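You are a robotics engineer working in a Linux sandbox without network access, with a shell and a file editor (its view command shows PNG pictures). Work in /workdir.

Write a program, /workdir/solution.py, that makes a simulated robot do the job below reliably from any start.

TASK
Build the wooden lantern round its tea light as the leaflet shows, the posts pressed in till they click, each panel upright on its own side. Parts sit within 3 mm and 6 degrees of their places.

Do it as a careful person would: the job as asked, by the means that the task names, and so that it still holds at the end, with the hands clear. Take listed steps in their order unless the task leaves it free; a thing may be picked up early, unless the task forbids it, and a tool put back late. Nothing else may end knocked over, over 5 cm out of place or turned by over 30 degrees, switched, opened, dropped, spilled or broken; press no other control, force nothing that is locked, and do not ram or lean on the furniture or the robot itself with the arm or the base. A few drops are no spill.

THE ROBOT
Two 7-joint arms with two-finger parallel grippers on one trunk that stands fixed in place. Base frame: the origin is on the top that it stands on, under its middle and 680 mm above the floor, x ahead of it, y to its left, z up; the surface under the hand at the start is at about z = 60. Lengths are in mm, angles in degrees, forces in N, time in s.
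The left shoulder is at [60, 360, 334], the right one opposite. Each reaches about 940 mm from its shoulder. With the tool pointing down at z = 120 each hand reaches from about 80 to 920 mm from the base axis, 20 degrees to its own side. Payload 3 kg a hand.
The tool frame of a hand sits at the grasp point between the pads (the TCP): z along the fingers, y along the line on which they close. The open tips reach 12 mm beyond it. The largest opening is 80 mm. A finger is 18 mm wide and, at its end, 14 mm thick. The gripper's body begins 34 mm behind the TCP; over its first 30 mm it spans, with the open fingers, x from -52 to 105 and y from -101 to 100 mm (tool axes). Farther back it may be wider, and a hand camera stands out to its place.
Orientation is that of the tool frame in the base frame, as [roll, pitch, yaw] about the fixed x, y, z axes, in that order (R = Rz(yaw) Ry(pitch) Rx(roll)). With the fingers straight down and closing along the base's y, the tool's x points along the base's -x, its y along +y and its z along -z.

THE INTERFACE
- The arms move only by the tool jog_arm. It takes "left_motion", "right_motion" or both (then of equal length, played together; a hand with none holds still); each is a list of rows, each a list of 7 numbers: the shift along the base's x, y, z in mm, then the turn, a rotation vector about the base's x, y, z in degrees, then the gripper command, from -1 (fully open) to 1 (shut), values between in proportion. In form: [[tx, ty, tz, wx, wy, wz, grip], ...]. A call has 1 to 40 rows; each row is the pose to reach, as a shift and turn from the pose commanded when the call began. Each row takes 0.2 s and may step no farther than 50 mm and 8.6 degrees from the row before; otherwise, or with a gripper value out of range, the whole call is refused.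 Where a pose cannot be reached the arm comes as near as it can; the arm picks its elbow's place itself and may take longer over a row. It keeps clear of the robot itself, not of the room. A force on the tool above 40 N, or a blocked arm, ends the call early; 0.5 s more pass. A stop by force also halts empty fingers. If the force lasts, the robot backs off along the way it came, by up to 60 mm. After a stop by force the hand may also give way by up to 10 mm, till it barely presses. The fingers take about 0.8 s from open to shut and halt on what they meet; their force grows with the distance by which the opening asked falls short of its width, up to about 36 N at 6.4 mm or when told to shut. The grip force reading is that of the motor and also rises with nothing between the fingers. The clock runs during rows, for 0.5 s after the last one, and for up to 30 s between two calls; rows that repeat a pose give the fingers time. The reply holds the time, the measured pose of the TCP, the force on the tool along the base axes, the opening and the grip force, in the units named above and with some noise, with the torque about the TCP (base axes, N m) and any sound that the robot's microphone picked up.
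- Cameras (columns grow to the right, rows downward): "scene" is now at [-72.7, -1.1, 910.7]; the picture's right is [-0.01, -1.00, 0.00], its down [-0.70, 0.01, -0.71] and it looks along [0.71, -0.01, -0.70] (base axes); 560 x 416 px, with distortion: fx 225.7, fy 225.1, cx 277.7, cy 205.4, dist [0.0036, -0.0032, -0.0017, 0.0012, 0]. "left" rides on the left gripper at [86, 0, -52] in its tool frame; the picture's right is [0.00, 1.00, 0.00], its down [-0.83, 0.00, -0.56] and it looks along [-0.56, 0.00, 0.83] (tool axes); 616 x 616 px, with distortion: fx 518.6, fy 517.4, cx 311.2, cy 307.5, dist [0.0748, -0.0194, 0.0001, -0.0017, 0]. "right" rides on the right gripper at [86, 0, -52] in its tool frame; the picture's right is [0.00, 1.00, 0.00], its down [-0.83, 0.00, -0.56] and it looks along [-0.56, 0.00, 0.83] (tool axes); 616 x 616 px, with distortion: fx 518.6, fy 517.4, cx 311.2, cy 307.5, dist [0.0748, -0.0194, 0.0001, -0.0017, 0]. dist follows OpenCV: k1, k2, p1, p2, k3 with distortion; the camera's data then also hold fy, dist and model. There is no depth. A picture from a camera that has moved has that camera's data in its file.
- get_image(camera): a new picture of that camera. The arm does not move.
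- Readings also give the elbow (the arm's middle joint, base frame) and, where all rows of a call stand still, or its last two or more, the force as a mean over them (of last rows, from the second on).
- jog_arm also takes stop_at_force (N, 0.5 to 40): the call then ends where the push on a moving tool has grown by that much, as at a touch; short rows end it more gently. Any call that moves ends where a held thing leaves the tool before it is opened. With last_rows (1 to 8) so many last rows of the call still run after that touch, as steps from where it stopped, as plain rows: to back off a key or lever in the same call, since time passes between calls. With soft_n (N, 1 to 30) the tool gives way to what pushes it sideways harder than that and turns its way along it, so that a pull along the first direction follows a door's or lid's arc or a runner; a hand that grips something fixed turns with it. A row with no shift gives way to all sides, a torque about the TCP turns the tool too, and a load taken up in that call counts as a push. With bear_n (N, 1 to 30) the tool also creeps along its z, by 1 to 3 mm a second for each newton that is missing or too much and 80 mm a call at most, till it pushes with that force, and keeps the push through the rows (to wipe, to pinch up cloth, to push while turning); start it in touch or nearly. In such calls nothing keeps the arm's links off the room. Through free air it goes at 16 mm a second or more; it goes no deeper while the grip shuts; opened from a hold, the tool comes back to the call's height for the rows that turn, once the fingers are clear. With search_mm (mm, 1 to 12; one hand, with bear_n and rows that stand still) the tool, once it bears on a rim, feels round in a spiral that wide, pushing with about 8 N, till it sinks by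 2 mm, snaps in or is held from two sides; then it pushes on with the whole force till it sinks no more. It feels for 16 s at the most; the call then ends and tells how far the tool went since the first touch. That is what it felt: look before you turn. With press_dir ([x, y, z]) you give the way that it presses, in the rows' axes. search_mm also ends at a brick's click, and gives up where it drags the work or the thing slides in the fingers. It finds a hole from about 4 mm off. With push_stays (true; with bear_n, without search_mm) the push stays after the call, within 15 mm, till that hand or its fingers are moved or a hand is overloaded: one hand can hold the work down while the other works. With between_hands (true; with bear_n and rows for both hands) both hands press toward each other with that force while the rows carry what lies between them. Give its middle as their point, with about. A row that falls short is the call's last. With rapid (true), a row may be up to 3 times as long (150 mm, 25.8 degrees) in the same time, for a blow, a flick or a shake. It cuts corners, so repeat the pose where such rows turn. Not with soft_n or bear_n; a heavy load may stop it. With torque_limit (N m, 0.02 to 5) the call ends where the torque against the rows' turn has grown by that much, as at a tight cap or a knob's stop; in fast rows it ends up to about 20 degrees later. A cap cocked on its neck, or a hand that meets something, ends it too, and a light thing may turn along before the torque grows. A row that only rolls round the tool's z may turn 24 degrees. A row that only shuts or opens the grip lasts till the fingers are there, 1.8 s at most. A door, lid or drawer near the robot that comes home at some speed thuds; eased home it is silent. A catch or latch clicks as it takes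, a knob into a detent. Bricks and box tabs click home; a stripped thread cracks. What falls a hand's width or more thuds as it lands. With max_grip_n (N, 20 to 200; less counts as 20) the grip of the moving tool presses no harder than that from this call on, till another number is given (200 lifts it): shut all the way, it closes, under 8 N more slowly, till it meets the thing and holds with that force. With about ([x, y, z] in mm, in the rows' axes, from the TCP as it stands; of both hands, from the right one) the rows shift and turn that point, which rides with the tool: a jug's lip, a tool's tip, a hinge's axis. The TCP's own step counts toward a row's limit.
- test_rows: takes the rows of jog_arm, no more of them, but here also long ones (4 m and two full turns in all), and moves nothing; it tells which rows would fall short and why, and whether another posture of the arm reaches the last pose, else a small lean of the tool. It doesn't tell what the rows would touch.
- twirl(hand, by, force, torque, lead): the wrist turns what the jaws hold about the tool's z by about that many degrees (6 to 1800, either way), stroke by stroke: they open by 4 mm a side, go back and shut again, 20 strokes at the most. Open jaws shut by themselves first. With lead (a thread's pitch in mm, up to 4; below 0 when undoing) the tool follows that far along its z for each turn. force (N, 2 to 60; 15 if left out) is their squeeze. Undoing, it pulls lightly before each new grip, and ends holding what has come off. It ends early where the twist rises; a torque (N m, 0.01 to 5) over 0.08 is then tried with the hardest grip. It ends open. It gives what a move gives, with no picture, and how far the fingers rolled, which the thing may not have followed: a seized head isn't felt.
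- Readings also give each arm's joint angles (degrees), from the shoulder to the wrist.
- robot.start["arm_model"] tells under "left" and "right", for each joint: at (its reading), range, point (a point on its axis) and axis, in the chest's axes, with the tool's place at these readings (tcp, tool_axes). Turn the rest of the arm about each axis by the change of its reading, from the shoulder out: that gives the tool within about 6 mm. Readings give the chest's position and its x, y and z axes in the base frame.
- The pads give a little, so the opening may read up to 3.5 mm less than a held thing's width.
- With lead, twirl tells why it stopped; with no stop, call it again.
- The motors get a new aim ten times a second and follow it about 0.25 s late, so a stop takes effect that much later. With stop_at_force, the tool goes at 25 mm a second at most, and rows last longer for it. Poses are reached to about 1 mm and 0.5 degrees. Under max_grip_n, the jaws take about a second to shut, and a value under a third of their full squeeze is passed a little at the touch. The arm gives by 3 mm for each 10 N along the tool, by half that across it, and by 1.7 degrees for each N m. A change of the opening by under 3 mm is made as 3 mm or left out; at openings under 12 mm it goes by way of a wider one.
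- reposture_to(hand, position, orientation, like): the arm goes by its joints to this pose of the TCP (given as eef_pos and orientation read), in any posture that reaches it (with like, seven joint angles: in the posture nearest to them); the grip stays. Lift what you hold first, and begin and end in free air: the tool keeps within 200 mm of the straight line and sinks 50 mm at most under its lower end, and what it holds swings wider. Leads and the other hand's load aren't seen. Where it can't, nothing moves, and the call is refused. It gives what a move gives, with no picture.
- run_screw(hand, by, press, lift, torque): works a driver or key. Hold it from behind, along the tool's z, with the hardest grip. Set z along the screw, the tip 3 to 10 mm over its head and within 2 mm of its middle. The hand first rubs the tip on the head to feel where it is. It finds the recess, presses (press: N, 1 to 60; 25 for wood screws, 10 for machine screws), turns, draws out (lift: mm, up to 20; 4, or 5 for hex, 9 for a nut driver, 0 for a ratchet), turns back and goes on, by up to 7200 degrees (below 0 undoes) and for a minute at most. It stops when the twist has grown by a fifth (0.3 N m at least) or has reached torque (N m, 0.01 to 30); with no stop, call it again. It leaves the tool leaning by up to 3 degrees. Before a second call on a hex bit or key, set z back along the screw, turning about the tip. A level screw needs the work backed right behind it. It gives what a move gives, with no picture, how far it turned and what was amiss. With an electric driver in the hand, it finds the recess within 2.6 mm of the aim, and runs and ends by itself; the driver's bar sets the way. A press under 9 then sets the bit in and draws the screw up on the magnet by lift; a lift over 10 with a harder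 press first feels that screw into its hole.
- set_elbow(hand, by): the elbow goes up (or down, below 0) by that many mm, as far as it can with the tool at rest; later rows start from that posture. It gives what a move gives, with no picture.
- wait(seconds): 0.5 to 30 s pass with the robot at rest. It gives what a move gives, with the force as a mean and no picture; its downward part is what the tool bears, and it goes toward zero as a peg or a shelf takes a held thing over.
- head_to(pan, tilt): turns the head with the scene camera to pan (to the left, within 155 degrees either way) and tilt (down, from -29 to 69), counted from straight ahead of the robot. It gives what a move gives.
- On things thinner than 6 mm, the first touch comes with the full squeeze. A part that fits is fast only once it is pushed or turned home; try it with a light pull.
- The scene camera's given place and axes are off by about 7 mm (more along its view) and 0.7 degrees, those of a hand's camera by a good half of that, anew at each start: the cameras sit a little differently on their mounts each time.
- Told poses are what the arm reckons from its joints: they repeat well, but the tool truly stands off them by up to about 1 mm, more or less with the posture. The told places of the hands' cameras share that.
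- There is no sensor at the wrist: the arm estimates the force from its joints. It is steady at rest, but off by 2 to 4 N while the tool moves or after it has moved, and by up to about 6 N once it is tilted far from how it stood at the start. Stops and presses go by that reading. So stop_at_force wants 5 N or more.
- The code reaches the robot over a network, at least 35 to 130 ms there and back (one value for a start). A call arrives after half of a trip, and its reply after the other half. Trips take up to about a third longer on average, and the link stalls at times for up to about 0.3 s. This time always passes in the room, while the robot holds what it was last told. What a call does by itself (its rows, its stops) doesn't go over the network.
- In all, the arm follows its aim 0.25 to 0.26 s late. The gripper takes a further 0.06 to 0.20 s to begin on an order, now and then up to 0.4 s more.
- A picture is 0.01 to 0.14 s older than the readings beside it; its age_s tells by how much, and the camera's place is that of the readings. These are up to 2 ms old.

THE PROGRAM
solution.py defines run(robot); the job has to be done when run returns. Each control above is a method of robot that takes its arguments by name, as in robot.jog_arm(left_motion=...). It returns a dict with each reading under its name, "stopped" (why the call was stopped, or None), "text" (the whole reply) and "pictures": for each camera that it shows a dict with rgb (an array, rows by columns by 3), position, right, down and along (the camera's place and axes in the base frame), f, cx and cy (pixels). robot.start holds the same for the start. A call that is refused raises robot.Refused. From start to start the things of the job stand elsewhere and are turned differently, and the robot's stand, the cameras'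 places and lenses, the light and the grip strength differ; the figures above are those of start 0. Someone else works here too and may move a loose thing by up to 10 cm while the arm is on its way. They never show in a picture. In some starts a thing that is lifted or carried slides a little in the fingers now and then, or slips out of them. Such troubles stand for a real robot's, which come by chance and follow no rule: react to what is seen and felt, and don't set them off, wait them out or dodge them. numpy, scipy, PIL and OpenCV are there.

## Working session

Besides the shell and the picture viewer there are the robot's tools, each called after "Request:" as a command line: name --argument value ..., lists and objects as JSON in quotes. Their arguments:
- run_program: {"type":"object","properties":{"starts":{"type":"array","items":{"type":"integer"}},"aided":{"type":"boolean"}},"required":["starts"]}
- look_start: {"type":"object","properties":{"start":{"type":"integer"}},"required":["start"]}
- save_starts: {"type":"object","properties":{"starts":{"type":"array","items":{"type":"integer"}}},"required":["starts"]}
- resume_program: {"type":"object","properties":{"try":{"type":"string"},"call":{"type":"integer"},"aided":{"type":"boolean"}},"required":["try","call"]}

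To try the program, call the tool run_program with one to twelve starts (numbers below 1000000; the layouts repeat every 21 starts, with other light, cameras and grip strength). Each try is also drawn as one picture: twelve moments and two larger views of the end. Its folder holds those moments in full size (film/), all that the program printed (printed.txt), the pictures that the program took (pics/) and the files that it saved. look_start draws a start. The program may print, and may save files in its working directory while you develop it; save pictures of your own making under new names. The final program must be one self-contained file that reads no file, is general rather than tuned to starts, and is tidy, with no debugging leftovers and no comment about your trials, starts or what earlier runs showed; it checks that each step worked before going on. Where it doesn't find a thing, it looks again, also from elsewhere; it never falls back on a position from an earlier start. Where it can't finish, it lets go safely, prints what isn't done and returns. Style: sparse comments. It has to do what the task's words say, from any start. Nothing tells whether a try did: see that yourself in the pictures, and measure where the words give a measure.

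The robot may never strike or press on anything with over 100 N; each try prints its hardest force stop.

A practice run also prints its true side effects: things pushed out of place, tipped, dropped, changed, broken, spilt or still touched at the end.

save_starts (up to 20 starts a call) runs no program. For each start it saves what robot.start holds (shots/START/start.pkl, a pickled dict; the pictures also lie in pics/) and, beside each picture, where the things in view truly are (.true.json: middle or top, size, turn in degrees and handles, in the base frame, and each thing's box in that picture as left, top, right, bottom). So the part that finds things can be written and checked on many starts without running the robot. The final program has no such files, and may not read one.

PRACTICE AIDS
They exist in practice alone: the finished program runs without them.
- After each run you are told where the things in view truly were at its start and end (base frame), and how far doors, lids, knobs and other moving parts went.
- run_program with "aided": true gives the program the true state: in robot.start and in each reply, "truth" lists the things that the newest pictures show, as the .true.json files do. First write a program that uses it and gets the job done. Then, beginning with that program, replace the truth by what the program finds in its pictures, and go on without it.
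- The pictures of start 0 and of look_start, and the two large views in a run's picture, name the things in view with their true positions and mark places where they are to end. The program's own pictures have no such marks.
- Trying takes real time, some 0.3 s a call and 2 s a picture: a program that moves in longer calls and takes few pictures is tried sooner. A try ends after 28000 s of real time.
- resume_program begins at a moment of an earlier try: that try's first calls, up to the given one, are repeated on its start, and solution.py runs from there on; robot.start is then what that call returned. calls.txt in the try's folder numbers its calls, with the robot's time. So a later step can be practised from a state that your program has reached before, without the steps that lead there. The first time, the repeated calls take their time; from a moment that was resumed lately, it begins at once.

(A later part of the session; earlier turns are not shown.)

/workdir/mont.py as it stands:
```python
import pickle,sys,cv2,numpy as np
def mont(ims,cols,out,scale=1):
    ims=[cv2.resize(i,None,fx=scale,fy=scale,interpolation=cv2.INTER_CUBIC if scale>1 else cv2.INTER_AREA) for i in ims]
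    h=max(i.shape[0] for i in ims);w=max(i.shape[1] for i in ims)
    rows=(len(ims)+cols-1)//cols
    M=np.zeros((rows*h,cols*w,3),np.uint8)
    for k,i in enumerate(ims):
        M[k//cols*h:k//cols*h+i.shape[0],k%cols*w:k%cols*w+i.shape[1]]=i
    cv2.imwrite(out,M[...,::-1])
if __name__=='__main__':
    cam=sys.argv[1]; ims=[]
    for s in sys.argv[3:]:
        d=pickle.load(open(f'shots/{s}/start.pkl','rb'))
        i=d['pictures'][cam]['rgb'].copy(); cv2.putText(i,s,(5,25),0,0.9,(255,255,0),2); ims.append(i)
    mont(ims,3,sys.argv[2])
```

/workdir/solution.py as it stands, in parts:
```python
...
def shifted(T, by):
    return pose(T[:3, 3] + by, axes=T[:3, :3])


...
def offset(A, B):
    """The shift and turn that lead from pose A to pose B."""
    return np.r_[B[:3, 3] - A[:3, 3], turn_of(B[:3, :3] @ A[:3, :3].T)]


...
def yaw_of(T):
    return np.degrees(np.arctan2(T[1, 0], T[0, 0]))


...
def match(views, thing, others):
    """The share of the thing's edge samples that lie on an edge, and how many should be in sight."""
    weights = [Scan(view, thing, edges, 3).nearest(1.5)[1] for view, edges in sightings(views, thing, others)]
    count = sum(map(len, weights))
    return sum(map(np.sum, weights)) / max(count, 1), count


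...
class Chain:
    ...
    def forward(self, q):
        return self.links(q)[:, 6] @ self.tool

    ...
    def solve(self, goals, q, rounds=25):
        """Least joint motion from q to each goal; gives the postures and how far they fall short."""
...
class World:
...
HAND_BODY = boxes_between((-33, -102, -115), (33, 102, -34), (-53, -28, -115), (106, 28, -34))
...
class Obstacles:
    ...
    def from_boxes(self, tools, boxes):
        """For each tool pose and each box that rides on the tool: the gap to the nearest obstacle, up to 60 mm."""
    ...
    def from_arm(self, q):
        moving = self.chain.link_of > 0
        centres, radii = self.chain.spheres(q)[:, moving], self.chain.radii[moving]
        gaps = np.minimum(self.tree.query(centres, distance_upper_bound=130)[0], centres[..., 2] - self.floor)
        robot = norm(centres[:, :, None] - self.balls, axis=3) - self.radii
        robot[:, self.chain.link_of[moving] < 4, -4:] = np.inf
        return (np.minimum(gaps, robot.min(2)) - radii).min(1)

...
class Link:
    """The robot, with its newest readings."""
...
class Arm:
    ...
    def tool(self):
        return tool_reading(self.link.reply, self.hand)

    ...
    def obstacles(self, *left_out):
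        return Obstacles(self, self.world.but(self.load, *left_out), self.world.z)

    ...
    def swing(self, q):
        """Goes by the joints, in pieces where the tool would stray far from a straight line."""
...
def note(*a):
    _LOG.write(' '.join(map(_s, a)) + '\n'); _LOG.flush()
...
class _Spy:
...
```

```bash
cd /workdir && cat src/g_job.py src/z_dev.py lib.py build.sh
```

```text
# ---------------------------------------------------------------- the job

Handling = collections.namedtuple("Handling", "height width opening turns yaws tilts entry depth")
HANDLING = {
    "tea light": Handling(18.5, 38, 56, 12, (0,), (0, 12, 24, 36), 4, 4),
    "post": Handling(89, 18, 38, 4, (0,), (0, 10, 20, 30), 8, 8),
    "roof": Handling(24, 24, 46, 4, (0, 30, 60), (0, 12, 24), 8, 8),
    **{name: Handling(80, 4, 24, 2, (0,), (0, 8), 90, 90) for name in PANELS},
}
LIGHT_SEAT = pose(Z * RECESS_FLOOR)
POST_SEATS = [pose([*corner, BASE_TOP - TENON]) for corner in CORNERS]
PANEL_SEATS = [pose(turn(Z * a) @ [PITCH, 0, BASE_TOP], a + 90) for a in (0, 90, 180, 270)]
ROOF_SEAT = pose(Z * (BASE_TOP - TENON + POST_BODY_TOP))
SIDE_FROM_FIR = {"fir": 0, "house": 1, "heart": 2, "star": 3}  # anticlockwise, seen from above

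Plan = collections.namedtuple("Plan", "cost arm thing grip q seat")


def turnings(kind):
    n = HANDLING[kind].turns
    return [pose(yaw=360 * k / n) for k in range(n)]


def grips(kind):
    """Tool poses in the part's frame, each with a cost for its tilt."""
    how = HANDLING[kind]
    tilts = sorted({sign * tilt for tilt in how.tilts for sign in (1, -1)})
    return [(abs(tilt) / 8, pose(Z * how.height, axes=turn(Z * yaw) @ DOWN @ turn(Y * tilt)))
            for yaw in how.yaws for tilt in tilts]


class Job:
    def __init__(self, robot):
        self.link, self.world = Link(robot), World()
        self.arms = left, right = [Arm(self.link, hand, self.world) for hand in HANDS]
        left.other, right.other = right, left
        self.lantern = None

    def first_views(self):
        for arm in self.arms:
            arm.squeeze = -0.5
        self.link.call("jog_arm", **{arm.hand + "_motion": [[0, 0, (480 - arm.tool[2, 3]) * k / 10, 0, 0, 0, arm.squeeze]
                                                            for k in range(1, 11)] for arm in self.arms})
        views = []
        for arm in self.arms:
            arm.other.park()
            for x, z, pitch in (560, 530, 10), (470, 580, 34), (250, 560, 30):
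                R = DOWN @ turn(Y * pitch)
                arm.travel(arm.posture(pose([x, arm.side * 170, z] - R @ CAMERA[:3, 3], axes=R)))
                views.append(arm.look())
            align_on_fingers(views[-3:])
        return views

    def survey(self):
        world, views = self.world, self.first_views()
        world.find_table(views)
        for turn_ in range(2):
            world.things = []
            for kind in FIRST_SEARCH:
                thing, score = world.find(views, kind)
                note(kind, score, thing and thing.at)
                if score > 0.3:
                    world.things.append(thing)
            world.z += calibrate(views, world.things)
            world.add_posts()
            note('table', world.z, [a.mount for a in self.arms])
            if turn_ == 0:
                middle = np.mean([thing.at for thing in world.things if thing.kind in ("base", *PANELS)], 0)
                for arm in self.arms[::-1]:
                    for _ in range(2):
                        point = (middle + world.one("base").at) / 2 + Y * arm.side * 50
                        views.append(arm.look_at(point, 400, [v for v in views if v.mount is arm.mount][2:]))
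                world.z += calibrate(views, world.things)
                note('table', world.z, [a.mount for a in self.arms])
        self.lantern = world.one("base")
        for t in world.things: note(t.kind, t.at, yaw_of(t.T))
        keep('survey', views, world.things)

    def pick_stations(self, arm, things, options):
        """For each grip: the cost, the thing, its turning and the posture that suit a pick best."""
        kind = things[0].kind
        cases = list(itertools.product(things, turnings(kind)))
        goals = np.array([thing.T @ S @ G for _, G in options for thing, S in cases])
        ways = [-70 * goals[:, :3, 2], np.tile(Z * 50, (len(goals), 1))]
        cost, q = arm.obstacles().stations(goals, ways, HANDLING[kind].opening)
        cost, q = cost.reshape(len(options), -1), q.reshape(len(options), -1, 7)
        return [(c.min(), *cases[c.argmin()], p[c.argmin()]) for c, p in zip(cost, q)]

    def place_stations(self, arm, thing, seats, options):
        """For each grip: the cost, the seat, the same with its turning, and the posture that suit a placing best."""
        how = HANDLING[thing.kind]
        cases = [(seat, seat @ S) for seat in seats for S in turnings(thing.kind)]
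        goals = np.array([self.lantern.T @ turned @ G for _, G in options for _, turned in cases])
        ways = [np.tile(Z * (how.entry + 40), (len(goals), 1))]
        cost, q = arm.obstacles(thing).stations(goals, ways, how.width + 14)
        cost = cost + np.abs(q - arm.q).max(1) / 400
        cost, q = cost.reshape(len(options), -1), q.reshape(len(options), -1, 7)
        return [(c.min(), *cases[c.argmin()], p[c.argmin()]) for c, p in zip(cost, q)]

    def plan(self, things, seats):
        options, plans = grips(things[0].kind), []
        for arm in self.arms:
            picks = self.pick_stations(arm, things, options)
            places = self.place_stations(arm, things[0], seats, options)
            plans += [Plan(extra + pick[0] + place[0], arm, pick[1], pick[2] @ G, pick[3], place[1])
                      for (extra, G), pick, place in zip(options, picks, places)]
        return min(plans, key=lambda plan: plan.cost)

    def pick(self, plan):
        arm, thing, how = plan.arm, plan.thing, HANDLING[plan.thing.kind]
        arm.other.park()
        arm.open(how.opening)
        arm.travel(plan.q)
        views = []
        for back in (70, 28):
            arm.go(thing.T @ plan.grip @ pose(-Z * back), 2)
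            views.append(arm.look())
            before = thing.T
            score = settle(views, thing, self.world.things, 4 if back > 50 else 1.5, 5 * (thing.shape.period > 0))
            note('pick', thing.kind, back, score, offset(before, thing.T), thing.at, yaw_of(thing.T))
            keep('pick', views[-1:], [thing], self.world.things)
        arm.go(thing.T @ plan.grip, 0.6, stop_at_force=10)
        arm.shut()
        note('width', arm.width)
        nominal = inv(plan.grip)
        error = offset(nominal, inv(arm.tool) @ thing.T) * [1, 0, 1, 0, 1, 0]
        arm.load, arm.grip = thing, nudged(nominal, error)
        arm.move(Z * 50)

    def follow(self, arm, view, wide):
        before = self.lantern.T
        if wide:
            snap([view], self.lantern, self.world.things, flat_twists(4, 3))
        fit([view], self.lantern, self.world.things, [2, 2, 0.5, 0.1, 0.1, 2])
        note('lantern', offset(before, self.lantern.T), match([view], self.lantern, self.world.things))
        load, nominal = arm.load, arm.load.T
        if load.kind == "roof":
            snap([view], load, self.world.things, flat_twists(1.5, 5))
        for spread in [3, 1, 3, 1, 3, 1], [0.4, 0.2, 0.3, 0.15, 0.2, 0.15 if load.kind != "roof" else 3]:
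            fit([view], load, self.world.things, spread, arm.tool[:3, :3], (6, 4, 3, 2, 1.5, 1.2), nominal)
            note('load', offset(arm.grip, inv(arm.tool) @ load.T), match([view], load, self.world.things))
        arm.grip = inv(arm.tool) @ load.T
        keep('place', [view], [self.lantern, load], self.world.things)

    def place(self, arm, seat):
        thing, how = arm.load, HANDLING[arm.load.kind]
        cost, _, turned, q = self.place_stations(arm, thing, [seat], [(0, inv(arm.grip))])[0]
        arm.travel(q)
        for gap, wide in (40, True), (12, False), (3, False):
            arm.go(self.lantern.T @ pose(Z * (how.entry + gap)) @ turned @ inv(arm.grip), 0.3 if gap < 5 else 1)
            self.follow(arm, arm.look(), wide)
        arm.go(self.lantern.T @ pose(Z * (how.entry + 3)) @ turned @ inv(arm.grip), 0.25)
        seated = self.lantern.T @ turned
        note('before', offset(thing.T, seated))
        short = arm.move(-Z * 7, step=2)
        note('entry', short, arm.force, offset(thing.T, seated))
        if short[2] < -2:
            keep('stuck', [arm.look()], [self.lantern, thing], self.world.things)
            raise Trouble('stuck')
        if how.entry > 20:
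            for _ in range(2):
                short = arm.move(-Z * 40, step=5, stop_at_force=10)
                note('slide', short, arm.force, offset(thing.T, seated))
        for push in [offset(thing.T, seated)[2] - 1.5] + [-4] * 4 * (thing.kind == "post"):
            short = arm.move(Z * push, step=1.5)
            note('push', short, arm.force, offset(thing.T, seated), self.link.reply["text"].split('\n')[-1][-90:])
            if 'snap' in self.link.reply["text"]:
                break
        if thing.kind == "post":
            arm.move(Z * min(max(arm.force[2] - 4, 0) / 2.5, 15))
        arm.load = None
        arm.open(how.width + 14)
        arm.move(Z * 60)
        self.world.things.remove(thing)
        self.lantern.shape = self.lantern.shape.joined(thing.shape, seat)
        view = arm.look()
        self.world.things.append(thing)
        thing.T = self.lantern.T @ seat
        keep('after', [view], [self.lantern], [])
        self.world.things.remove(thing)

    def build(self):
        self.survey()
        world, seats = self.world, list(POST_SEATS)
        steps = ["tea light"] + ["post"] * 4 + list(PANELS) + ["roof"]
        for kind in steps:
            if kind == "fir":
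                costs = np.array([[self.plan(world.all(name), [seat]).cost for seat in PANEL_SEATS] for name in PANELS])
                note(costs)
                first = np.argmin([sum(costs[i, (k + SIDE_FROM_FIR[name]) % 4] for i, name in enumerate(PANELS)) for k in range(4)])
            options = ([LIGHT_SEAT] if kind == "tea light" else seats if kind == "post" else [ROOF_SEAT] if kind == "roof"
                       else [PANEL_SEATS[(first + SIDE_FROM_FIR[kind]) % 4]])
            plan = self.plan(world.all(kind), options)
            note('=== plan', kind, plan.cost, plan.arm.hand, plan.q, turn_of(plan.grip[:3, :3] @ DOWN))
            if not np.isfinite(plan.cost):
                raise Trouble('no plan')
            self.pick(plan)
            self.place(plan.arm, plan.seat)
            seats = [seat for seat in seats if seat is not plan.seat]
        for arm in self.arms:
            arm.park()


def run(robot):
    Job(robot).build()


# ---- development only
import pickle, traceback, time, re
np.set_printoptions(precision=2, suppress=True, linewidth=200)
_LOG = open('log.txt', 'w'); _N = [0, 0]; _TRUTH = {}; _KEYS = set()
def _s(a):
    if isinstance(a, (float, np.floating)): return f'{a:.2f}'
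    if isinstance(a, (list, tuple)): return '(' + ', '.join(map(_s, a)) + ')'
    return str(a)
def note(*a):
    _LOG.write(' '.join(map(_s, a)) + '\n'); _LOG.flush()
def keep(tag, views, things, others=None):
    _N[1] += 1
    def plain(t): return (t.kind, t.T.copy(), t.shape.__dict__.copy())
    d = dict(views=[(v.image.astype(np.uint8), v.focal, v.middle, v.lens, v.tool, v.mount.copy(), v.slack.copy(), v.opening) for v in views],
             things=[plain(t) for t in things], others=[plain(t) for t in (others or []) if t not in things])
    pickle.dump(d, open(f'k{_N[1]:03d}_{tag}.pkl', 'wb')); note('   kept', f'k{_N[1]:03d}_{tag}')
_vinit = View.__init__
def _vi(self, picture, tool, opening, mount):
    _vinit(self, picture, tool, opening, mount); self.opening = opening
View.__init__ = _vi
class _Spy:
    def __init__(self, robot): self.r = robot; self.start = robot.start; self.Refused = robot.Refused; _KEYS.update(robot.start)
    def __getattr__(self, name):
        def f(**k):
            _N[0] += 1
            try: r = getattr(self.r, name)(**k)
            except self.Refused as e:
                note(f'  #{_N[0]} {name} REFUSED', str(e)[:300]); raise
            if name not in ('get_image', 'wait', 'test_rows'):
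                h = k.get('hand') or ('left' if 'left_motion' in k else 'right')
                what = np.array(k[h + '_motion'][-1]) if name == 'jog_arm' else np.array(k.get('position', [0]))
                extra = np.abs(np.array(k['like']) - r[h + '_joint angles']).max().round(1) if 'like' in k else ''
                note(f'  #{_N[0]} t{r["t"]:.1f} {name[:3]} {h[0]}', what, '->', np.array(r[h + '_eef_pos']), 'F', np.array(r[h + '_ft_force']), 'w', r[h + '_width'], r[h + '_finger_force'], extra, r['stopped'] or '')
            if set(r) - _KEYS: note('    KEYS', {k: r[k] for k in set(r) - _KEYS if k != 'pictures'}); _KEYS.update(r)
            for line in r['text'].split('\n'):
                if not re.match(r'(t|left_\w+|right_\w+|left_joint angles|right_joint angles|left_mean force|right_mean force|left joints allow.*|right joints allow.*|stops so far|chest position|chest axes|head pan, tilt|truth):', line) and name != 'get_image' and line.strip(): note('    TEXT', line[:400])
            now = {}
            for t in r.get('truth') or []:
                now.setdefault(t['name'], []).append((*t['centre'], t['yaw'], t['tilt']))
            for n, L in now.items():
                for e in L:
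                    if e not in _TRUTH.get(n, []) and 'type' not in n: note('      TRUE', n, *[int(x) for x in e])
                _TRUTH[n] = (L + _TRUTH.get(n, []))[:8] if len(L) > 1 or n in ('corner post', 'panel holder', 'leaflet') else L
            return r
        return f
_run = run
def run(robot):
    t0 = time.process_time()
    try: _run(_Spy(robot))
    except Exception:
        note(traceback.format_exc()); print(traceback.format_exc()[-100:]); s = _Spy(robot); s.wait(seconds=2); [s.get_image(camera=c) for c in ('scene', 'left', 'right')]
    note('cpu', time.process_time() - t0)
import types,pickle,glob,time,sys,json,os,numpy as np,cv2
from mont import mont
np.set_printoptions(precision=2,suppress=True,linewidth=190)
S=types.ModuleType('S'); exec(compile(''.join(open(f).read() for f in sorted(glob.glob('/workdir/src/[a-y]_*.py'))),'all','exec'),S.__dict__)
KIND={'lantern base':'base','battery tea light':'tea light','lantern roof':'roof','corner post':'post','panel holder':'panel holder','post holder':'post holder','leaflet':'leaflet',**{n+' panel':n for n in S.PANELS}}
def truth_things(tr):
    return [S.Thing(KIND[t['name']],S.pose([*t['centre'][:2],t['foot_top_z'][0]],t['yaw'])) for t in tr if t['name'] in KIND and abs(t['centre'][1])<560]
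def survey(s):
    LOG,r,st=pickle.load(open(f'/workdir/runs/007_start{s}/survey.pkl','rb')); M={h:np.zeros(6) for h in S.HANDS}
    return [S.View(p,T,w,M[h]) for h,p,T,w,tr in LOG],M,truth_things(r['truth'] or LOG[0][4]),st
def draw(view,things,others=None,sc=1.5):
    im=cv2.resize(view.image.astype(np.uint8),None,fx=sc,fy=sc,interpolation=cv2.INTER_CUBIC)
    for t in things:
        for v,e in S.sightings([view],t,others if others is not None else things):
            sn=S.Scan(v,t,e,3); m,w=sn.nearest(1.5)
            for p,k in zip(view.project(sn.points)[0],w):
                cv2.circle(im,(int(round(((p[0]+.5)*sc-.5)*16)),int(round(((p[1]+.5)*sc-.5)*16))),14,(0,255,0) if k>.5 else (255,0,255),-1,cv2.LINE_AA,4)
    return im[::-1,::-1].copy()
#!/bin/bash
cd /workdir
if [ "$1" = final ]; then cat src/[a-y]_*.py > solution.py; else cat src/[a-z]_*.py > solution.py; fi
python -m py_compile solution.py && wc -l solution.py
```

```bash
cd /workdir && ls runs/009_start3 | head -30 && for s in 3 6; do echo == $s; grep -n "=== plan post" runs/009_start$s/log.txt | head -1; tail -42 runs/009_start$s/log.txt | grep -v "kept" | cut -c1-190; done
```

```text
calls.txt
film
film.png
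k001_survey.pkl
k002_pick.pkl
k003_pick.pkl
k004_place.pkl
k005_place.pkl
k006_place.pkl
k007_after.pkl
k008_pick.pkl
k009_pick.pkl
k010_place.pkl
k011_place.pkl
k012_place.pkl
k013_stuck.pkl
log.txt
pics
printed.txt
solution.py
== 3
131:=== plan post 4.58 left [  45.07   -8.19   -2.17  156.81   17.9    58.68 -160.7 ] [ 23.51 -23.51  87.75]
      TRUE corner post 193 40 76 -132 0
lantern [ 0.9  -0.26  0.82  0.06  0.04 -0.04] (0.78, 54)
load [-0.7   0.04  0.16  0.02 -0.8   0.14] (0.88, 62)
load [-0.3   0.04  0.01 -0.02 -0.05  0.01] (0.86, 62)
  #85 t120.8 jog l [ 1.25 -0.61 -7.89  0.02 -0.   -0.01  1.  ] -> [193.6  40.1 103.9] F [-3.8 -1.7  3. ] w 18.10 41.60  
      TRUE corner post 194 39 69 -132 0
  #86 t121.5 jog l [ 0.55 -0.31 -0.39  0.02 -0.   -0.01  1.  ] -> [194.7  40.  102.5] F [-3.9 -2.5  2.4] w 18.10 40.80  
      TRUE corner post 195 39 68 -132 0
  #87 t122.3 jog l [-0.55 -0.21  1.01  0.02 -0.   -0.01  1.  ] -> [194.6  39.  103.7] F [-3.7 -1.1  1.3] w 18.10 41.20  
      TRUE corner post 194 38 69 -132 0
lantern [ 0.13  0.14 -0.08  0.01  0.07 -0.08] (0.79, 56)
load [-0.45  0.    0.16  0.02 -0.79  0.09] (0.90, 62)
load [-0.11  0.    0.03  0.   -0.07  0.  ] (0.89, 62)
  #90 t124.4 jog l [-0.11  0.91 -0.19 -0.02  0.01 -0.09  1.  ] -> [193.7  40.  103.5] F [-3.2 -0.5  1.9] w 18.10 40.90  
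      TRUE corner post 194 39 69 -132 0
  #91 t125.2 jog l [ 0.79 -0.09 -0.09  0.04 -0.04 -0.14  1.  ] -> [194.7  39.9 103.5] F [-3.8 -0.8  2.4] w 18.10 41.40  
      TRUE corner post 195 39 69 -132 0
  #92 t126.0 jog l [-0.21  0.01 -0.09  0.04 -0.04 -0.14  1.  ] -> [194.6  39.8 103.5] F [-3.8  0.4  1.9] w 18.10 40.90  
before [ -0.18   0.12 -11.09  -0.02   0.01   0.41]
  #93 t127.4 jog l [-0. -0. -7.  0.  0.  0.  1.] -> [194.8  39.8  99.1] F [-2.1 -0.9  9.8] w 18.10 40.90  
      TRUE corner post 195 39 64 -132 0
entry [-0.2   0.   -2.6  -0.13 -0.15  0.  ] [-2.1 -0.9  9.8] [-0.16 -0.09 -6.69 -0.16 -0.14  0.41]
      TRUE battery tea light 197 -20 25 -27 0
Traceback (most recent call last):
  File "solution.py", line 1268, in run
    try: _run(_Spy(robot))
         ~~~~^^^^^^^^^^^^^
  File "solution.py", line 1217, in run
    Job(robot).build()
    ~~~~~~~~~~~~~~~~^^
  File "solution.py", line 1210, in build
    self.place(plan.arm, plan.seat)
    ~~~~~~~~~~^^^^^^^^^^^^^^^^^^^^^
  File "solution.py", line 1171, in place
    raise Trouble('stuck')
<run_path>.Trouble: stuck

      TRUE lantern base 197 -20 6 -132 0
cpu 27.24
== 6
132:=== plan post 4.21 left [ 64.53  -5.32   0.86 153.07  -8.27  61.75  -9.21] [ 23.51  23.51 -87.75]
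load [ 0.25 -0.03 -0.43 -0.06 -0.16  0.17] (0.94, 63)
load [ 0.07  0.   -0.11 -0.   -0.02  0.02] (0.94, 63)
  #83 t120.3 jog l [-0.44  0.45 -9.36  0.31 -0.07  0.28  1.  ] -> [289.2 -23.7 103.4] F [-0.9  0.8  2.4] w 18.10 38.80  
      TRUE corner post 289 -24 69 -134 0
  #84 t121.1 jog l [ 0.06 -0.05  0.04 -0.22 -0.04 -0.33  1.  ] -> [289.2 -23.4 103.2] F [-0.9  0.5  2.3] w 18.10 39.20  
  #85 t121.9 jog l [ 0.06 -0.35  0.24 -0.22 -0.04  0.28  1.  ] -> [289.1 -24.5 103.1] F [-0.8  0.9  1.4] w 18.10 39.00  
      TRUE corner post 289 -26 69 -134 0
lantern [-0.15  0.17  0.06 -0.01 -0.01 -0.03] (0.78, 96)
load [ 0.34  0.1   0.19 -0.    0.2  -0.05] (0.93, 63)
load [ 0.22  0.06  0.04 -0.01  0.07  0.  ] (0.93, 63)
  #88 t123.8 jog l [-0.1   0.81  0.32  0.24 -0.03  0.25  1.  ] -> [289.3 -23.4 104.1] F [-1.3 -0.1  1.7] w 18.10 38.60  
      TRUE corner post 289 -25 70 -134 0
  #89 t124.6 jog l [-0.3  -0.19 -0.68  0.24 -0.03 -0.35  1.  ] -> [288.2 -23.5 103.3] F [-1.   0.2  1.4] w 18.10 38.60  
      TRUE corner post 288 -24 69 -134 0
  #90 t125.4 jog l [ 0.8  -0.09  0.12 -0.36  0.07  0.25  1.  ] -> [289.8 -23.4 102.8] F [-0.9  0.1  2.7] w 18.10 39.20  
      TRUE corner post 290 -25 68 -134 0
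before [ -0.64   0.07 -10.38   0.18  -0.09  -0.3 ]
  #91 t126.8 jog l [-0. -0. -7.  0.  0.  0.  1.] -> [289.9 -24.1  98. ] F [-3.1  1.6  6.7] w 18.10 39.30  
      TRUE battery tea light 290 -84 25 -131 0
      TRUE corner post 290 -25 63 -134 0
entry [-0.1   0.7  -2.2  -0.13  0.01  0.05] [-3.1  1.6  6.7] [-0.75  0.57 -5.58  0.05 -0.08 -0.25]
      TRUE lantern base 290 -85 6 -44 0
      TRUE battery tea light 290 -85 25 -131 0
      TRUE corner post 290 -25 62 -134 0
Traceback (most recent call last):
  File "solution.py", line 1268, in run
    try: _run(_Spy(robot))
         ~~~~^^^^^^^^^^^^^
  File "solution.py", line 1217, in run
    Job(robot).build()
    ~~~~~~~~~~~~~~~~^^
  File "solution.py", line 1210, in build
    self.place(plan.arm, plan.seat)
    ~~~~~~~~~~^^^^^^^^^^^^^^^^^^^^^
  File "solution.py", line 1171, in place
    raise Trouble('stuck')
<run_path>.Trouble: stuck

cpu 26.61
```

```bash
cd /workdir && grep -h "REFUSED" runs/009_start*/log.txt | cut -c1-400; grep -h "^entry\|^before\|^push" runs/009_start{1,4,5}/log.txt | cut -c1-170 | head -70
```

```text
  #353 reposture_to REFUSED it found no way there; nothing moved
  #347 reposture_to REFUSED it found no way there; nothing moved
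  #38 reposture_to REFUSED it found no way there; nothing moved
before [-0.31  0.27 -6.27 -0.02 -0.29 -0.  ]
entry [ 0.1  -0.8  -0.3  -0.04 -0.09  0.  ] [1.3 1.1 1. ] [-0.18 -0.55  0.43 -0.06 -0.38 -0.  ]
push [-0.2   0.2  -0.37 -0.05  0.13  0.  ] [0.3 0.7 2.6] [-0.42 -0.36  1.13 -0.11 -0.24 -0.  ] head pan, tilt: [3.1, 67.5]
before [ -0.41  -0.07 -10.71  -0.01   0.05   0.52]
entry [ 0.4  0.1 -0.2 -0.   0.  -0.1] [0.6 2.  1. ] [-0.01  0.03 -3.91 -0.01  0.05  0.42]
push [ 0.    0.5  -3.11 -0.16 -0.11  0.  ] [-0.9  4.7  9.2] [ 0.17  0.28 -1.61 -0.17 -0.06  0.42] head pan, tilt: [3.1, 67.5]
push [-0.2   0.1  -2.8   0.11  0.19  0.03] [-1.9  6.5 17.9] [-0.33  0.55 -0.4  -0.06  0.13  0.46] heard: snap
before [  0.53   0.04 -10.7   -0.01   0.13   0.05]
entry [-0.3  0.6 -1.4  0.   0.   0. ] [0.6 2.2 3.9] [ 0.23  0.64 -5.1  -0.01  0.13  0.05]
push [-0.4   0.   -0.1   0.05  0.27 -0.03] [0.8 1.7 6.8] [-0.59  0.72  1.4   0.04  0.4   0.01] heard: snap
before [  0.6    0.38 -11.11   0.38  -0.35  -0.07]
entry [-0.1   0.2  -1.1  -0.33  0.01  0.05] [2.2 1.6 4.8] [ 0.49  0.07 -5.21  0.05 -0.34 -0.02]
push [-0.1   0.   -1.31  0.26 -0.06 -0.  ] [0.6 0.7 9. ] [ 0.48  0.47  0.19  0.31 -0.4  -0.02] head pan, tilt: [3.1, 67.5]
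push [ 0.    0.4  -3.1   0.01  0.13  0.05] [-0.2  2.8 20.3] [ 0.28  0.89  1.09  0.32 -0.27  0.03] heard: snap
before [  0.94  -0.13 -11.47   0.15  -0.19  -0.05]
entry [-0.4  0.4 -1.3  0.   0.   0. ] [2.4 1.6 3.5] [ 0.54  0.27 -5.77  0.15 -0.19 -0.05]
push [ 0.2   0.5  -0.37 -0.13  0.03  0.05] [1.6 2.5 8.1] [ 0.69  0.57  1.13  0.02 -0.16  0.  ] heard: snap
before [  0.16  -0.38 -93.73   0.09  -0.29   0.03]
entry [ 0.   0.4 -0.4  0.   0.   0.1] [1.5 0.5 1. ] [  0.16   0.02 -87.13   0.09  -0.29   0.13]
push [-0.2   0.1  -1.23  0.16  0.12  0.  ] [ 1.3 -0.7  3.5] [-0.1   0.34  0.27  0.25 -0.17  0.13] head pan, tilt: [3.1, 67.5]
before [  0.45  -0.2  -93.48   0.17  -0.15   0.24]
entry [ 0.1  0.3 -0.1  0.   0.   0. ] [1.6 0.5 2.3] [  0.55   0.1  -86.58   0.17  -0.15   0.24]
push [-0.2   0.6  -1.18 -0.06  0.08 -0.1 ] [0.6 1.  5.1] [-0.26  0.32  0.32  0.11 -0.07  0.14] head pan, tilt: [3.1, 67.5]
before [  0.66   0.29 -92.06  -0.28  -0.11  -0.04]
entry [-0.1  0.  -0.7  0.   0.   0. ] [0.9 0.7 2. ] [  0.56   0.29 -85.76  -0.28  -0.11  -0.04]
push [-0.2   0.1  -1.76  0.06 -0.08  0.  ] [0.8 3.  6.2] [ 0.38  0.35 -0.26 -0.16 -0.27 -0.04] head pan, tilt: [3.1, 67.5]
before [ 0.81  0.04 -7.45 -0.26 -0.38  0.24]
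entry [-0.5   0.4  -0.7   0.12  0.08 -0.  ] [-0.2 -0.9  3.5] [ 0.29  0.48 -1.15 -0.14 -0.31  0.23]
push [ 0.1   0.   -0.35 -0.1   0.02  0.  ] [-0.4  0.1  4. ] [ 0.38  0.45  1.15 -0.24 -0.28  0.24] head pan, tilt: [-7.6, 65.3]
before [  0.23  -0.21 -10.51   0.16  -0.05  -0.11]
entry [0.2 0.  0.  0.  0.  0. ] [-1.6 -0.9  2.4] [ 0.43 -0.21 -3.51  0.16 -0.05 -0.11]
push [-0.6   0.9  -2.51 -0.22 -0.05 -0.03] [-2.4  1.4  8.3] [-0.09  0.36 -1.01 -0.06 -0.1  -0.14] head pan, tilt: [-7.6, 65.3]
push [ 0.    0.1  -2.8   0.1  -0.02  0.1 ] [-4.2  2.  17.4] [-0.06  0.61  0.19  0.04 -0.12 -0.04] heard: snap
before [  1.13  -0.25 -10.42  -0.27  -0.19  -0.27]
entry [-0.3  0.3 -0.7  0.   0.   0. ] [-0.8 -0.8  3. ] [ 0.83  0.05 -4.12 -0.27 -0.19 -0.27]
push [-0.3   0.2  -2.52 -0.1   0.02  0.  ] [-1.9  1.5  9.3] [ 0.5   0.09 -1.02 -0.37 -0.17 -0.27] head pan, tilt: [-7.6, 65.3]
push [-0.3  0.5 -3.7  0.   0.   0. ] [-2.   2.6 20.3] [ 0.2   0.59 -0.72 -0.37 -0.17 -0.27] head pan, tilt: [-7.6, 65.3]
push [ 0.1   0.1  -2.9   0.22  0.05  0.13] [-5.7  5.5 28.3] [ 0.22  1.03  0.38 -0.15 -0.12 -0.13] heard: snap
before [ -0.48  -0.6  -11.78   0.16   0.26  -0.14]
entry [-0.5   0.5  -0.8  -0.11 -0.08  0.05] [-2.8  0.6  7.3] [-0.86 -0.26 -5.58  0.05  0.18 -0.09]
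push [-0.6   0.6  -1.68  0.02  0.1   0.  ] [-1.7 -0.1 13.3] [-1.61  0.37 -0.17  0.08  0.28 -0.09] head pan, tilt: [-7.6, 65.3]
push [-0.4   0.4  -3.    0.08 -0.02 -0.05] [-3.9  1.6 21.5] [-1.98  0.9   0.82  0.16  0.26 -0.14] heard: snap
before [ -0.1   -0.43 -11.78  -0.35   0.15  -0.18]
entry [-0.3  0.2 -0.3  0.   0.   0. ] [-2.8 -1.   2.8] [-0.4  -0.23 -5.08 -0.35  0.15 -0.18]
push [ 0.1   0.2  -1.68 -0.1   0.02  0.  ] [-2.   0.6  9.2] [-0.34 -0.18 -0.19 -0.45  0.17 -0.18] head pan, tilt: [-7.6, 65.3]
push [-0.1   0.5  -2.6   0.1  -0.02 -0.  ] [-3.5  2.7 18. ] [-0.4   0.47  1.22 -0.35  0.15 -0.18] heard: snap
before [ -0.18   0.86 -92.86   0.26  -0.12   0.08]
entry [ 0.1  -0.5   0.1  -0.1   0.02  0.  ] [-1.8 -0.7  3.1] [ -0.11   0.22 -85.76   0.17  -0.1    0.08]
push [-0.1   0.2  -0.96 -0.1   0.02  0.  ] [-1.8  1.1  6.7] [ 0.29  0.02  0.54  0.17 -0.1   0.08] head pan, tilt: [-7.6, 65.3]
before [ -0.78  -0.23 -92.4    0.41   0.47   0.05]
entry [ 0.5   0.7   0.1  -0.12 -0.08 -0.  ] [-2.1 -0.4  2.2] [ -0.18   0.31 -85.3    0.29   0.39   0.05]
push [-0.2   0.4  -1.2  -0.02 -0.1  -0.  ] [-2.1 -0.2  4.5] [-0.04  0.68  0.3   0.27  0.29  0.05] head pan, tilt: [-7.6, 65.3]
before [  0.07   0.49 -92.7   -0.17   0.16   0.1 ]
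entry [-0.2 -0.1 -0.3  0.   0.   0. ] [-2.1 -0.4  2.8] [ -0.13   0.39 -86.    -0.17   0.16   0.1 ]
push [ 0.4  -0.2  -1.1   0.02  0.1  -0.  ] [-2.9  0.6  6.2] [ 0.54  0.21  0.4  -0.15 -0.26  0.09] head pan, tilt: [-7.6, 65.3]
before [  0.74  -0.67 -93.23  -0.14  -0.01   0.15]
entry [ 0.   0.4 -0.4  0.   0.   0. ] [-2.7 -1.9  2.4] [  0.74  -0.27 -86.63  -0.14  -0.01   0.15]
push [ 0.   -0.2  -1.43  0.1  -0.02 -0.  ] [-1.9  0.1  5.6] [ 0.47  0.06  0.07 -0.05 -0.03  0.15] head pan, tilt: [-7.6, 65.3]
before [-0.1   0.81 -6.5  -0.07  0.18  0.07]
entry [ 0.1 -0.3 -0.6  0.   0.   0. ] [2.2 1.4 0.1] [ 0.    0.51 -0.1  -0.07  0.18  0.07]
push [ 0.   0.2 -0.   0.   0.   0. ] [1.9 1.6 1.9] [ 0.    0.71  1.5  -0.07  0.18  0.07] head pan, tilt: [-10.2, 64.4]
before [ -1.09   0.29 -10.9    0.12   0.17  -0.05]
entry [ 0.3   0.3  -1.6  -0.01 -0.1   0.  ] [-0.5  2.1  5.4] [-0.63  0.57 -5.5   0.11  0.07 -0.05]
push [ 0.   -0.2  -0.1  -0.13 -0.29  0.  ] [-1.  -0.1  5.3] [-0.18  0.17  1.4  -0.02 -0.22 -0.05] heard: snap
before [  0.26   0.86 -10.71   0.08  -0.01   0.25]
entry [-0.1  -0.1   0.3  -0.1   0.01 -0.  ] [0.1 1.8 1.8] [ 0.15  0.6  -3.41 -0.02  0.    0.25]
push [-0.3   0.2  -1.91  0.1  -0.01  0.  ] [1.9 1.3 5.7] [-0.14  0.96 -0.41  0.08 -0.01  0.25] head pan, tilt: [-10.2, 64.4]
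push [ 0.    0.1  -3.8   0.01  0.1  -0.  ] [ 1.9  1.9 14.7] [-0.29  1.07 -0.21  0.09  0.09  0.25] head pan, tilt: [-10.2, 64.4]
push [-0.3   1.1  -3.6  -0.1   0.01 -0.  ] [ 1.5  2.3 23.3] [-0.6   2.02  0.19 -0.01  0.1   0.25] head pan, tilt: [-10.2, 64.4]
push [-0.1   0.3  -3.3   0.39 -0.14 -0.1 ] [-2.6  5.4 28. ] [-0.49  2.92  0.89  0.38 -0.04  0.15] heard: snap
```

```bash
cd /workdir && for s in 4 5 8; do echo == $s; grep -B9 "REFUSED" runs/009_start$s/log.txt | grep -v "TRUE\|kept" | cut -c1-190; grep "reposture" runs/009_start$s/calls.txt | tail -2 | cut -c1-400; done; tail -3 runs/009_start8/calls.txt | cut -c1-300
```

```text
== 4
  #348 t399.0 jog l [ -0.2   -0.29 -27.89  -0.43   0.27  -0.11  -0.15] -> [ 181.7 -210.2   24.1] F [-2.5 -1.1  2.6] w 46.10 0.10  
  #349 t399.8 jog l [ 0.1   0.71 -0.29  0.08  0.23 -0.11 -0.15] -> [ 182.2 -209.5   23.7] F [-3.  -0.3  1.4] w 46.10 0.10  
  #350 t400.6 jog l [-0.4   0.01  0.11  0.04 -0.27  0.39 -0.15] -> [ 182.  -209.6   23.4] F [-3.   0.4  1.6] w 46.10 0.00  
  #351 t402.2 jog l [0. 0. 0. 0. 0. 0. 1.] -> [ 180.8 -209.8   23.3] F [-2.4  0.9  2.8] w 24.10 26.30  
width 24.10
  #352 t403.3 jog l [ 0.  0. 50.  0.  0.  0.  1.] -> [ 181.8 -208.9   73.1] F [-2.3 -0.7  0.5] w 24.10 26.10  
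  #353 reposture_to REFUSED it found no way there; nothing moved
341 391.8 s reposture_to
342 393.6 s reposture_to
== 5
push [-0.5   0.9  -1.21  0.01  0.1   0.  ] [-2.1  1.4  3.3] [-0.34  0.61  0.29 -0.04 -0.14  0.25] head pan, tilt: [-10.2, 64.4]
  #341 t385.5 jog l [0.   0.   0.   0.   0.   0.   0.55] -> [ 306.  -123.4   90.4] F [ 0.6 -0.1  0. ] w 18.00 0.10  
  #342 t386.7 jog l [ 0.    0.   60.    0.    0.    0.    0.55] -> [ 306.1 -122.8  150. ] F [ 2.7  1.7 -0.7] w 18.00 0.10  
=== plan roof 0.30 left [ 47.18  31.19  32.2  120.27 -27.93  35.89   9.66] [ -0.  -0. -90.]
  #345 t389.2 jog l [ 0.    0.    0.    0.    0.    0.   -0.15] -> [ 306.1 -123.   149.8] F [ 2.5  1.9 -0.6] w 46.00 0.10  
  #346 t390.2 rep l [ 306.54 -122.83  217.88] -> [ 306.4 -122.9  217.5] F [ 1.4  2.6 -0.7] w 46.00 0.10 0.80 
  #347 reposture_to REFUSED it found no way there; nothing moved
323 367.2 s reposture_to
346 390.2 s reposture_to
== 8
heart [411.82 138.5    3.3 ] 88.25
post [308.58 166.27   3.5 ] 11.11
post [249.71 154.71   3.5 ] 11.11
post [261.27  95.84   3.39] 11.11
post [320.14 107.4    3.39] 11.11
=== plan tea light 2.77 left [ 49.1   59.45  33.43  73.86 -21.46  50.98 -65.73] [ -15.69   -4.2  -149.29]
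  #36 t73.8 jog l [ 0.   0.   0.   0.   0.   0.  -0.4] -> [251.   18.5 308.9] F [ 0.4 -0.4 -1.8] w 55.90 0.00  
  #37 t76.9 rep l [ 262.45 -369.2   219.22] -> [ 263.1 -369.5  219.8] F [-0.3 -0.2  0.7] w 55.90 0.00 0.80 
  #38 reposture_to REFUSED it found no way there; nothing moved
33 57.9 s reposture_to
37 76.9 s reposture_to
39 79.6 s get_image
40 79.7 s get_image
41 79.7 s get_image
```

```bash
cd /workdir && cat > probe1.py <<'EOF'

def run(robot):
    r = _Spy(robot); link = Link(r); w = World()
    left, right = Arm(link, 'left', w), Arm(link, 'right', w); left.other, right.other = right, left
    arm = left; arm.squeeze = -0.15
    note('chain check', arm.chain.forward(arm.q[None])[0][:3,3], arm.tool[:3,3], arm.q)
    ob = arm.obstacles()
    q0 = np.array([47.18, 31.19, 32.2, 120.27, -27.93, 35.89, 9.66])
    G = arm.chain.forward(q0[None])[0]
    note('goal', G[:3, 3], yaw_of(G), ob.from_arm(q0[None]), ob.from_boxes(G[None], HAND_BODY))
    def test(T):
        d = offset(arm.tool, T); n = 10
        rep = r.test_rows(left_motion=[[*(d * k / n).tolist(), arm.squeeze] for k in range(1, n + 1)])
        q, s = arm.chain.solve(T[None], arm.q[None], 60)
        note('TEST', T[:3, 3], yaw_of(T), ob.from_arm(q), ob.from_boxes(T[None], HAND_BODY), {k: v for k, v in rep.items() if k not in robot.start}, '|'.join(l for l in rep['text'].split('\n') if not re.match(r'(t|left_\w+|right_\w+|left_joint angles|right_joint angles|chest position|chest axes|head pan, tilt|truth):', l))[:420])
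    for d in ([0,0,0],[0,0,-70],[-40,0,0],[-80,0,0],[0,-60,0],[0,-120,0],[60,-160,0],[-20,200,0],[-60,200,0]):
        test(shifted(G, np.array(d)))
    for dx in (0, 15, 30, 50, 80):
        T = shifted(G, X * dx); q, s = arm.chain.solve(T[None], q0[None], 60)
        try:
            arm.swing(q[0]); note('went', dx, q[0], arm.q, ob.from_arm(q), ob.from_boxes(T[None], HAND_BODY)); break
        except Trouble as e: note('no', dx, ob.from_arm(q), ob.from_boxes(T[None], HAND_BODY))
    for c in ('scene',): r.get_image(camera=c)
EOF
cat src/[a-z]_*.py probe1.py > solution.py; ls runs | tail -3
```

```text
009_start5
009_start6
009_start8
```

Request:
resume_program --try "009_start5" --call 346

```text
start 5: the program ran to its end; ended at 401 s after 17 calls; force stops 1, the hardest at 49 N; side effects: wj lantern leaflet is still touched; picture: runs/010_start5/film.png
truly, at the start (base frame, mm): lantern base middle [308.0, -84.0, 6.0], turned 84.0 degrees; battery tea light middle [437.0, -86.0, 18.0], turned 117.0 degrees; fir panel middle [438.0, -237.0, 49.0], turned -102.0 degrees; house panel middle [416.0, -339.0, 49.0], turned -102.0 degrees; star panel middle [450.0, 139.0, 49.0], turned -91.0 degrees; heart panel middle [449.0, 35.0, 49.0], turned -91.0 degrees; lantern roof middle [162.0, -208.0, 17.0], turned 91.0 degrees; corner post middle [261.0, 93.0, 58.0], turned -70.0 degrees; corner post middle [318.0, 113.0, 58.0], turned -70.0 degrees; corner post middle [282.0, 36.0, 58.0], turned -70.0 degrees; corner post middle [339.0, 57.0, 58.0], turned -70.0 degrees; panel holder middle [450.0, 87.0, 11.0], turned -91.0 degrees; panel holder middle [427.0, -288.0, 11.0], turned -102.0 degrees; leaflet middle [604.0, -79.0, 133.0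], turned -88.0 degrees; letter t type middle [355.0, 360.0, 12.0], turned -97.0 degrees; post holder middle [300.0, 75.0, 11.0], turned -70.0 degrees
truly, at the end (base frame, mm): lantern base middle [310.0, -81.0, 6.0], turned 84.0 degrees; battery tea light middle [309.0, -82.0, 25.0], turned 54.0 degrees; fir panel middle [314.0, -39.0, 57.0], turned 174.0 degrees; house panel middle [269.0, -77.0, 57.0], turned -96.0 degrees; star panel middle [352.0, -86.0, 57.0], turned -96.0 degrees; heart panel middle [306.0, -123.0, 57.0], turned 174.0 degrees; lantern roof middle [162.0, -208.0, 17.0], turned 91.0 degrees; corner post middle [356.0, -44.0, 57.0], turned -96.0 degrees; corner post middle [272.0, -35.0, 57.0], turned -96.0 degrees; corner post middle [264.0, -119.0, 57.0], turned -96.0 degrees; corner post middle [348.0, -127.0, 57.0], turned -96.0 degrees; leaflet middle [604.0, -54.0, 133.0], turned -89.0 degrees; panel holder middle [427.0, -288.0, 11.0], turned -102.0 degrees; panel holder middle [449.0, 87.0, 11.0], turned -91.0 degrees
```

```bash
cd /workdir && cut -c1-700 runs/010_start5/log.txt
```

```text
chain check [596.41 162.58 135.21] [ 306.4 -122.9  217.5] [  57.4    7.6    5.6  127.1   -0.8   45.4 -122.4]
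goal [-157.55   46.12   11.55] -94.94 [38.91] [[-3.27 45.24]]
    KEYS {'left hand would fall short': "row 6, 7, 8, 9, 10 (row 6: the arm would meet the robot's body; short by 27.0 mm and 4.0 degrees; another posture of the arm reaches the last pose)"}
    TEXT left hand would fall short: row 6, 7, 8, 9, 10 (row 6: the arm would meet the robot's body; short by 27.0 mm and 4.0 degrees; another posture of the arm reaches the last pose)
TEST [-157.55   46.12   11.55] -94.94 [34.53] [[-3.27 45.24]] {'left hand would fall short': "row 6, 7, 8, 9, 10 (row 6: the arm would meet the robot's body; short by 27.0 mm and 4.0 degrees; another posture of the arm reaches the last pose)"} left hand would fall short: row 6, 7, 8, 9, 10 (row 6: the arm would meet the robot's body; short by 27.0 mm and 4.0 degrees; another posture of the arm reaches the last pose)
    TEXT left hand would fall short: row 6, 7, 8, 9, 10 (row 6: the arm would meet the robot's body; short by 39.0 mm and 6.0 degrees; another posture of the arm reaches the last pose)
TEST [-157.55   46.12  -58.45] -94.94 [19.79] [[-24.78 -24.76]] {'left hand would fall short': "row 6, 7, 8, 9, 10 (row 6: the arm would meet the robot's body; short by 39.0 mm and 6.0 degrees; another posture of the arm reaches the last pose)"} left hand would fall short: row 6, 7, 8, 9, 10 (row 6: the arm would meet the robot's body; short by 39.0 mm and 6.0 degrees; another posture of the arm reaches the last pose)
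    TEXT left hand would fall short: row 6, 7, 8, 9, 10 (row 6: the arm would meet the robot's body; short by 52.0 mm and 8.0 degrees; another posture of the arm reaches the last pose)
TEST [-197.55   46.12   11.55] -94.94 [9.53] [[36.59 45.24]] {'left hand would fall short': "row 6, 7, 8, 9, 10 (row 6: the arm would meet the robot's body; short by 52.0 mm and 8.0 degrees; another posture of the arm reaches the last pose)"} left hand would fall short: row 6, 7, 8, 9, 10 (row 6: the arm would meet the robot's body; short by 52.0 mm and 8.0 degrees; another posture of the arm reaches the last pose)
    TEXT left hand would fall short: row 5, 6, 7, 8, 9, 10 (row 5: the arm would meet the robot's body; short by 13.0 mm and 2.0 degrees; another posture of the arm reaches the last pose)
TEST [-237.55   46.12   11.55] -94.94 [-10.63] [[45.22 45.24]] {'left hand would fall short': "row 5, 6, 7, 8, 9, 10 (row 5: the arm would meet the robot's body; short by 13.0 mm and 2.0 degrees; another posture of the arm reaches the last pose)"} left hand would fall short: row 5, 6, 7, 8, 9, 10 (row 5: the arm would meet the robot's body; short by 13.0 mm and 2.0 degrees; another posture of the arm reaches the last pose)
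    TEXT left hand would fall short: row 6, 7, 8, 9, 10 (row 6: the arm would meet the robot's body; short by 4.0 mm and 1.0 degrees; another posture of the arm reaches the last pose)
TEST [-157.55  -13.88   11.55] -94.94 [-5.94] [[-8.43 45.24]] {'left hand would fall short': "row 6, 7, 8, 9, 10 (row 6: the arm would meet the robot's body; short by 4.0 mm and 1.0 degrees; another posture of the arm reaches the last pose)"} left hand would fall short: row 6, 7, 8, 9, 10 (row 6: the arm would meet the robot's body; short by 4.0 mm and 1.0 degrees; another posture of the arm reaches the last pose)
    TEXT left hand would fall short: row 7, 8, 9, 10 (row 7: the arm would meet the robot's body; short by 17.0 mm and 3.0 degrees; another posture of the arm reaches the last pose)
TEST [-157.55  -73.88   11.55] -94.94 [-35.67] [[10.78 45.24]] {'left hand would fall short': "row 7, 8, 9, 10 (row 7: the arm would meet the robot's body; short by 17.0 mm and 3.0 degrees; another posture of the arm reaches the last pose)"} left hand would fall short: row 7, 8, 9, 10 (row 7: the arm would meet the robot's body; short by 17.0 mm and 3.0 degrees; another posture of the arm reaches the last pose)
    TEXT left hand would fall short: row 8, 9, 10 (row 8: the arm would meet the robot's body; short by 34.0 mm and 6.0 degrees; no clear posture reaches the last pose from here; it does with the tool turned by [-1.0, -15.0, 0.0] degrees about the base axes)
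TEST [ -97.55 -113.88   11.55] -94.94 [-51.14] [[27.03 28.93]] {'left hand would fall short': "row 8, 9, 10 (row 8: the arm would meet the robot's body; short by 34.0 mm and 6.0 degrees; no clear posture reaches the last pose from here; it does with the tool turned by [-1.0, -15.0, 0.0] degrees about the base axes)"} left hand would fall short: row 8, 9, 10 (row 8: the arm would meet the robot's body; short by 34.0 mm and 6.0 degrees; no clear posture reaches the last pose from here; it does with the tool turned by [-1.0, -15.0, 0.0] degrees about the base axes)
    TEXT left hand would fall short: row 5, 6, 7, 8, 9, 10 (row 5: the arm would meet the robot's body; short by 28.0 mm and 4.0 degrees; another posture of the arm reaches the last pose)
TEST [-177.55  246.12   11.55] -94.94 [6.18] [[45.22 45.24]] {'left hand would fall short': "row 5, 6, 7, 8, 9, 10 (row 5: the arm would meet the robot's body; short by 28.0 mm and 4.0 degrees; another posture of the arm reaches the last pose)"} left hand would fall short: row 5, 6, 7, 8, 9, 10 (row 5: the arm would meet the robot's body; short by 28.0 mm and 4.0 degrees; another posture of the arm reaches the last pose)
    TEXT left hand would fall short: row 5, 6, 7, 8, 9, 10 (row 5: the arm would meet the robot's body; short by 42.0 mm and 5.0 degrees; another posture of the arm reaches the last pose)
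TEST [-217.55  246.12   11.55] -94.94 [-7.78] [[45.22 45.24]] {'left hand would fall short': "row 5, 6, 7, 8, 9, 10 (row 5: the arm would meet the robot's body; short by 42.0 mm and 5.0 degrees; another posture of the arm reaches the last pose)"} left hand would fall short: row 5, 6, 7, 8, 9, 10 (row 5: the arm would meet the robot's body; short by 42.0 mm and 5.0 degrees; another posture of the arm reaches the last pose)
  #10 t395.7 rep l [230.25 243.39  82.32] -> [229.9 243.3  82.1] F [ 0.7  0.4 -0.6] w 46.00 0.10 127.70 
  #11 t399.4 rep l [ 636.83 -190.78  254.31] -> [ 637.1 -191.1  255.2] F [3.  1.4 2.3] w 46.20 0.50 84.10 
  #12 t400.8 rep l [607.34 180.21  78.83] -> [ 647.2 -147.5  236.3] F [0.  3.9 0.2] w 46.00 0.00 35.20 stopped (left hand): the force on the tool passed its limit at 49 N (the readings are from after the stop); the commanded pose is now the measured one
    KEYS {'stopped (left hand)': 'the force on the tool passed its limit at 49 N (the readings are from after the stop); the commanded pose is now the measured one', 'stops so far': '1, the hardest at 49 N'}
    TEXT stopped (left hand): the force on the tool passed its limit at 49 N (the readings are from after the stop); the commanded pose is now the measured one
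no 0 [38.91] [[-3.27 45.24]]
  #13 reposture_to REFUSED it found no way there; nothing moved
no 15 [47.64] [[-18.21  45.24]]
  #14 reposture_to REFUSED it found no way there; nothing moved
no 30 [56.77] [[-33.1   40.85]]
  #15 reposture_to REFUSED it found no way there; nothing moved
no 50 [70.18] [[-52.41  20.92]]
  #16 reposture_to REFUSED it found no way there; nothing moved
no 80 [92.04] [[-55.9   -8.97]]
    KEYS {'taken': ''}
```

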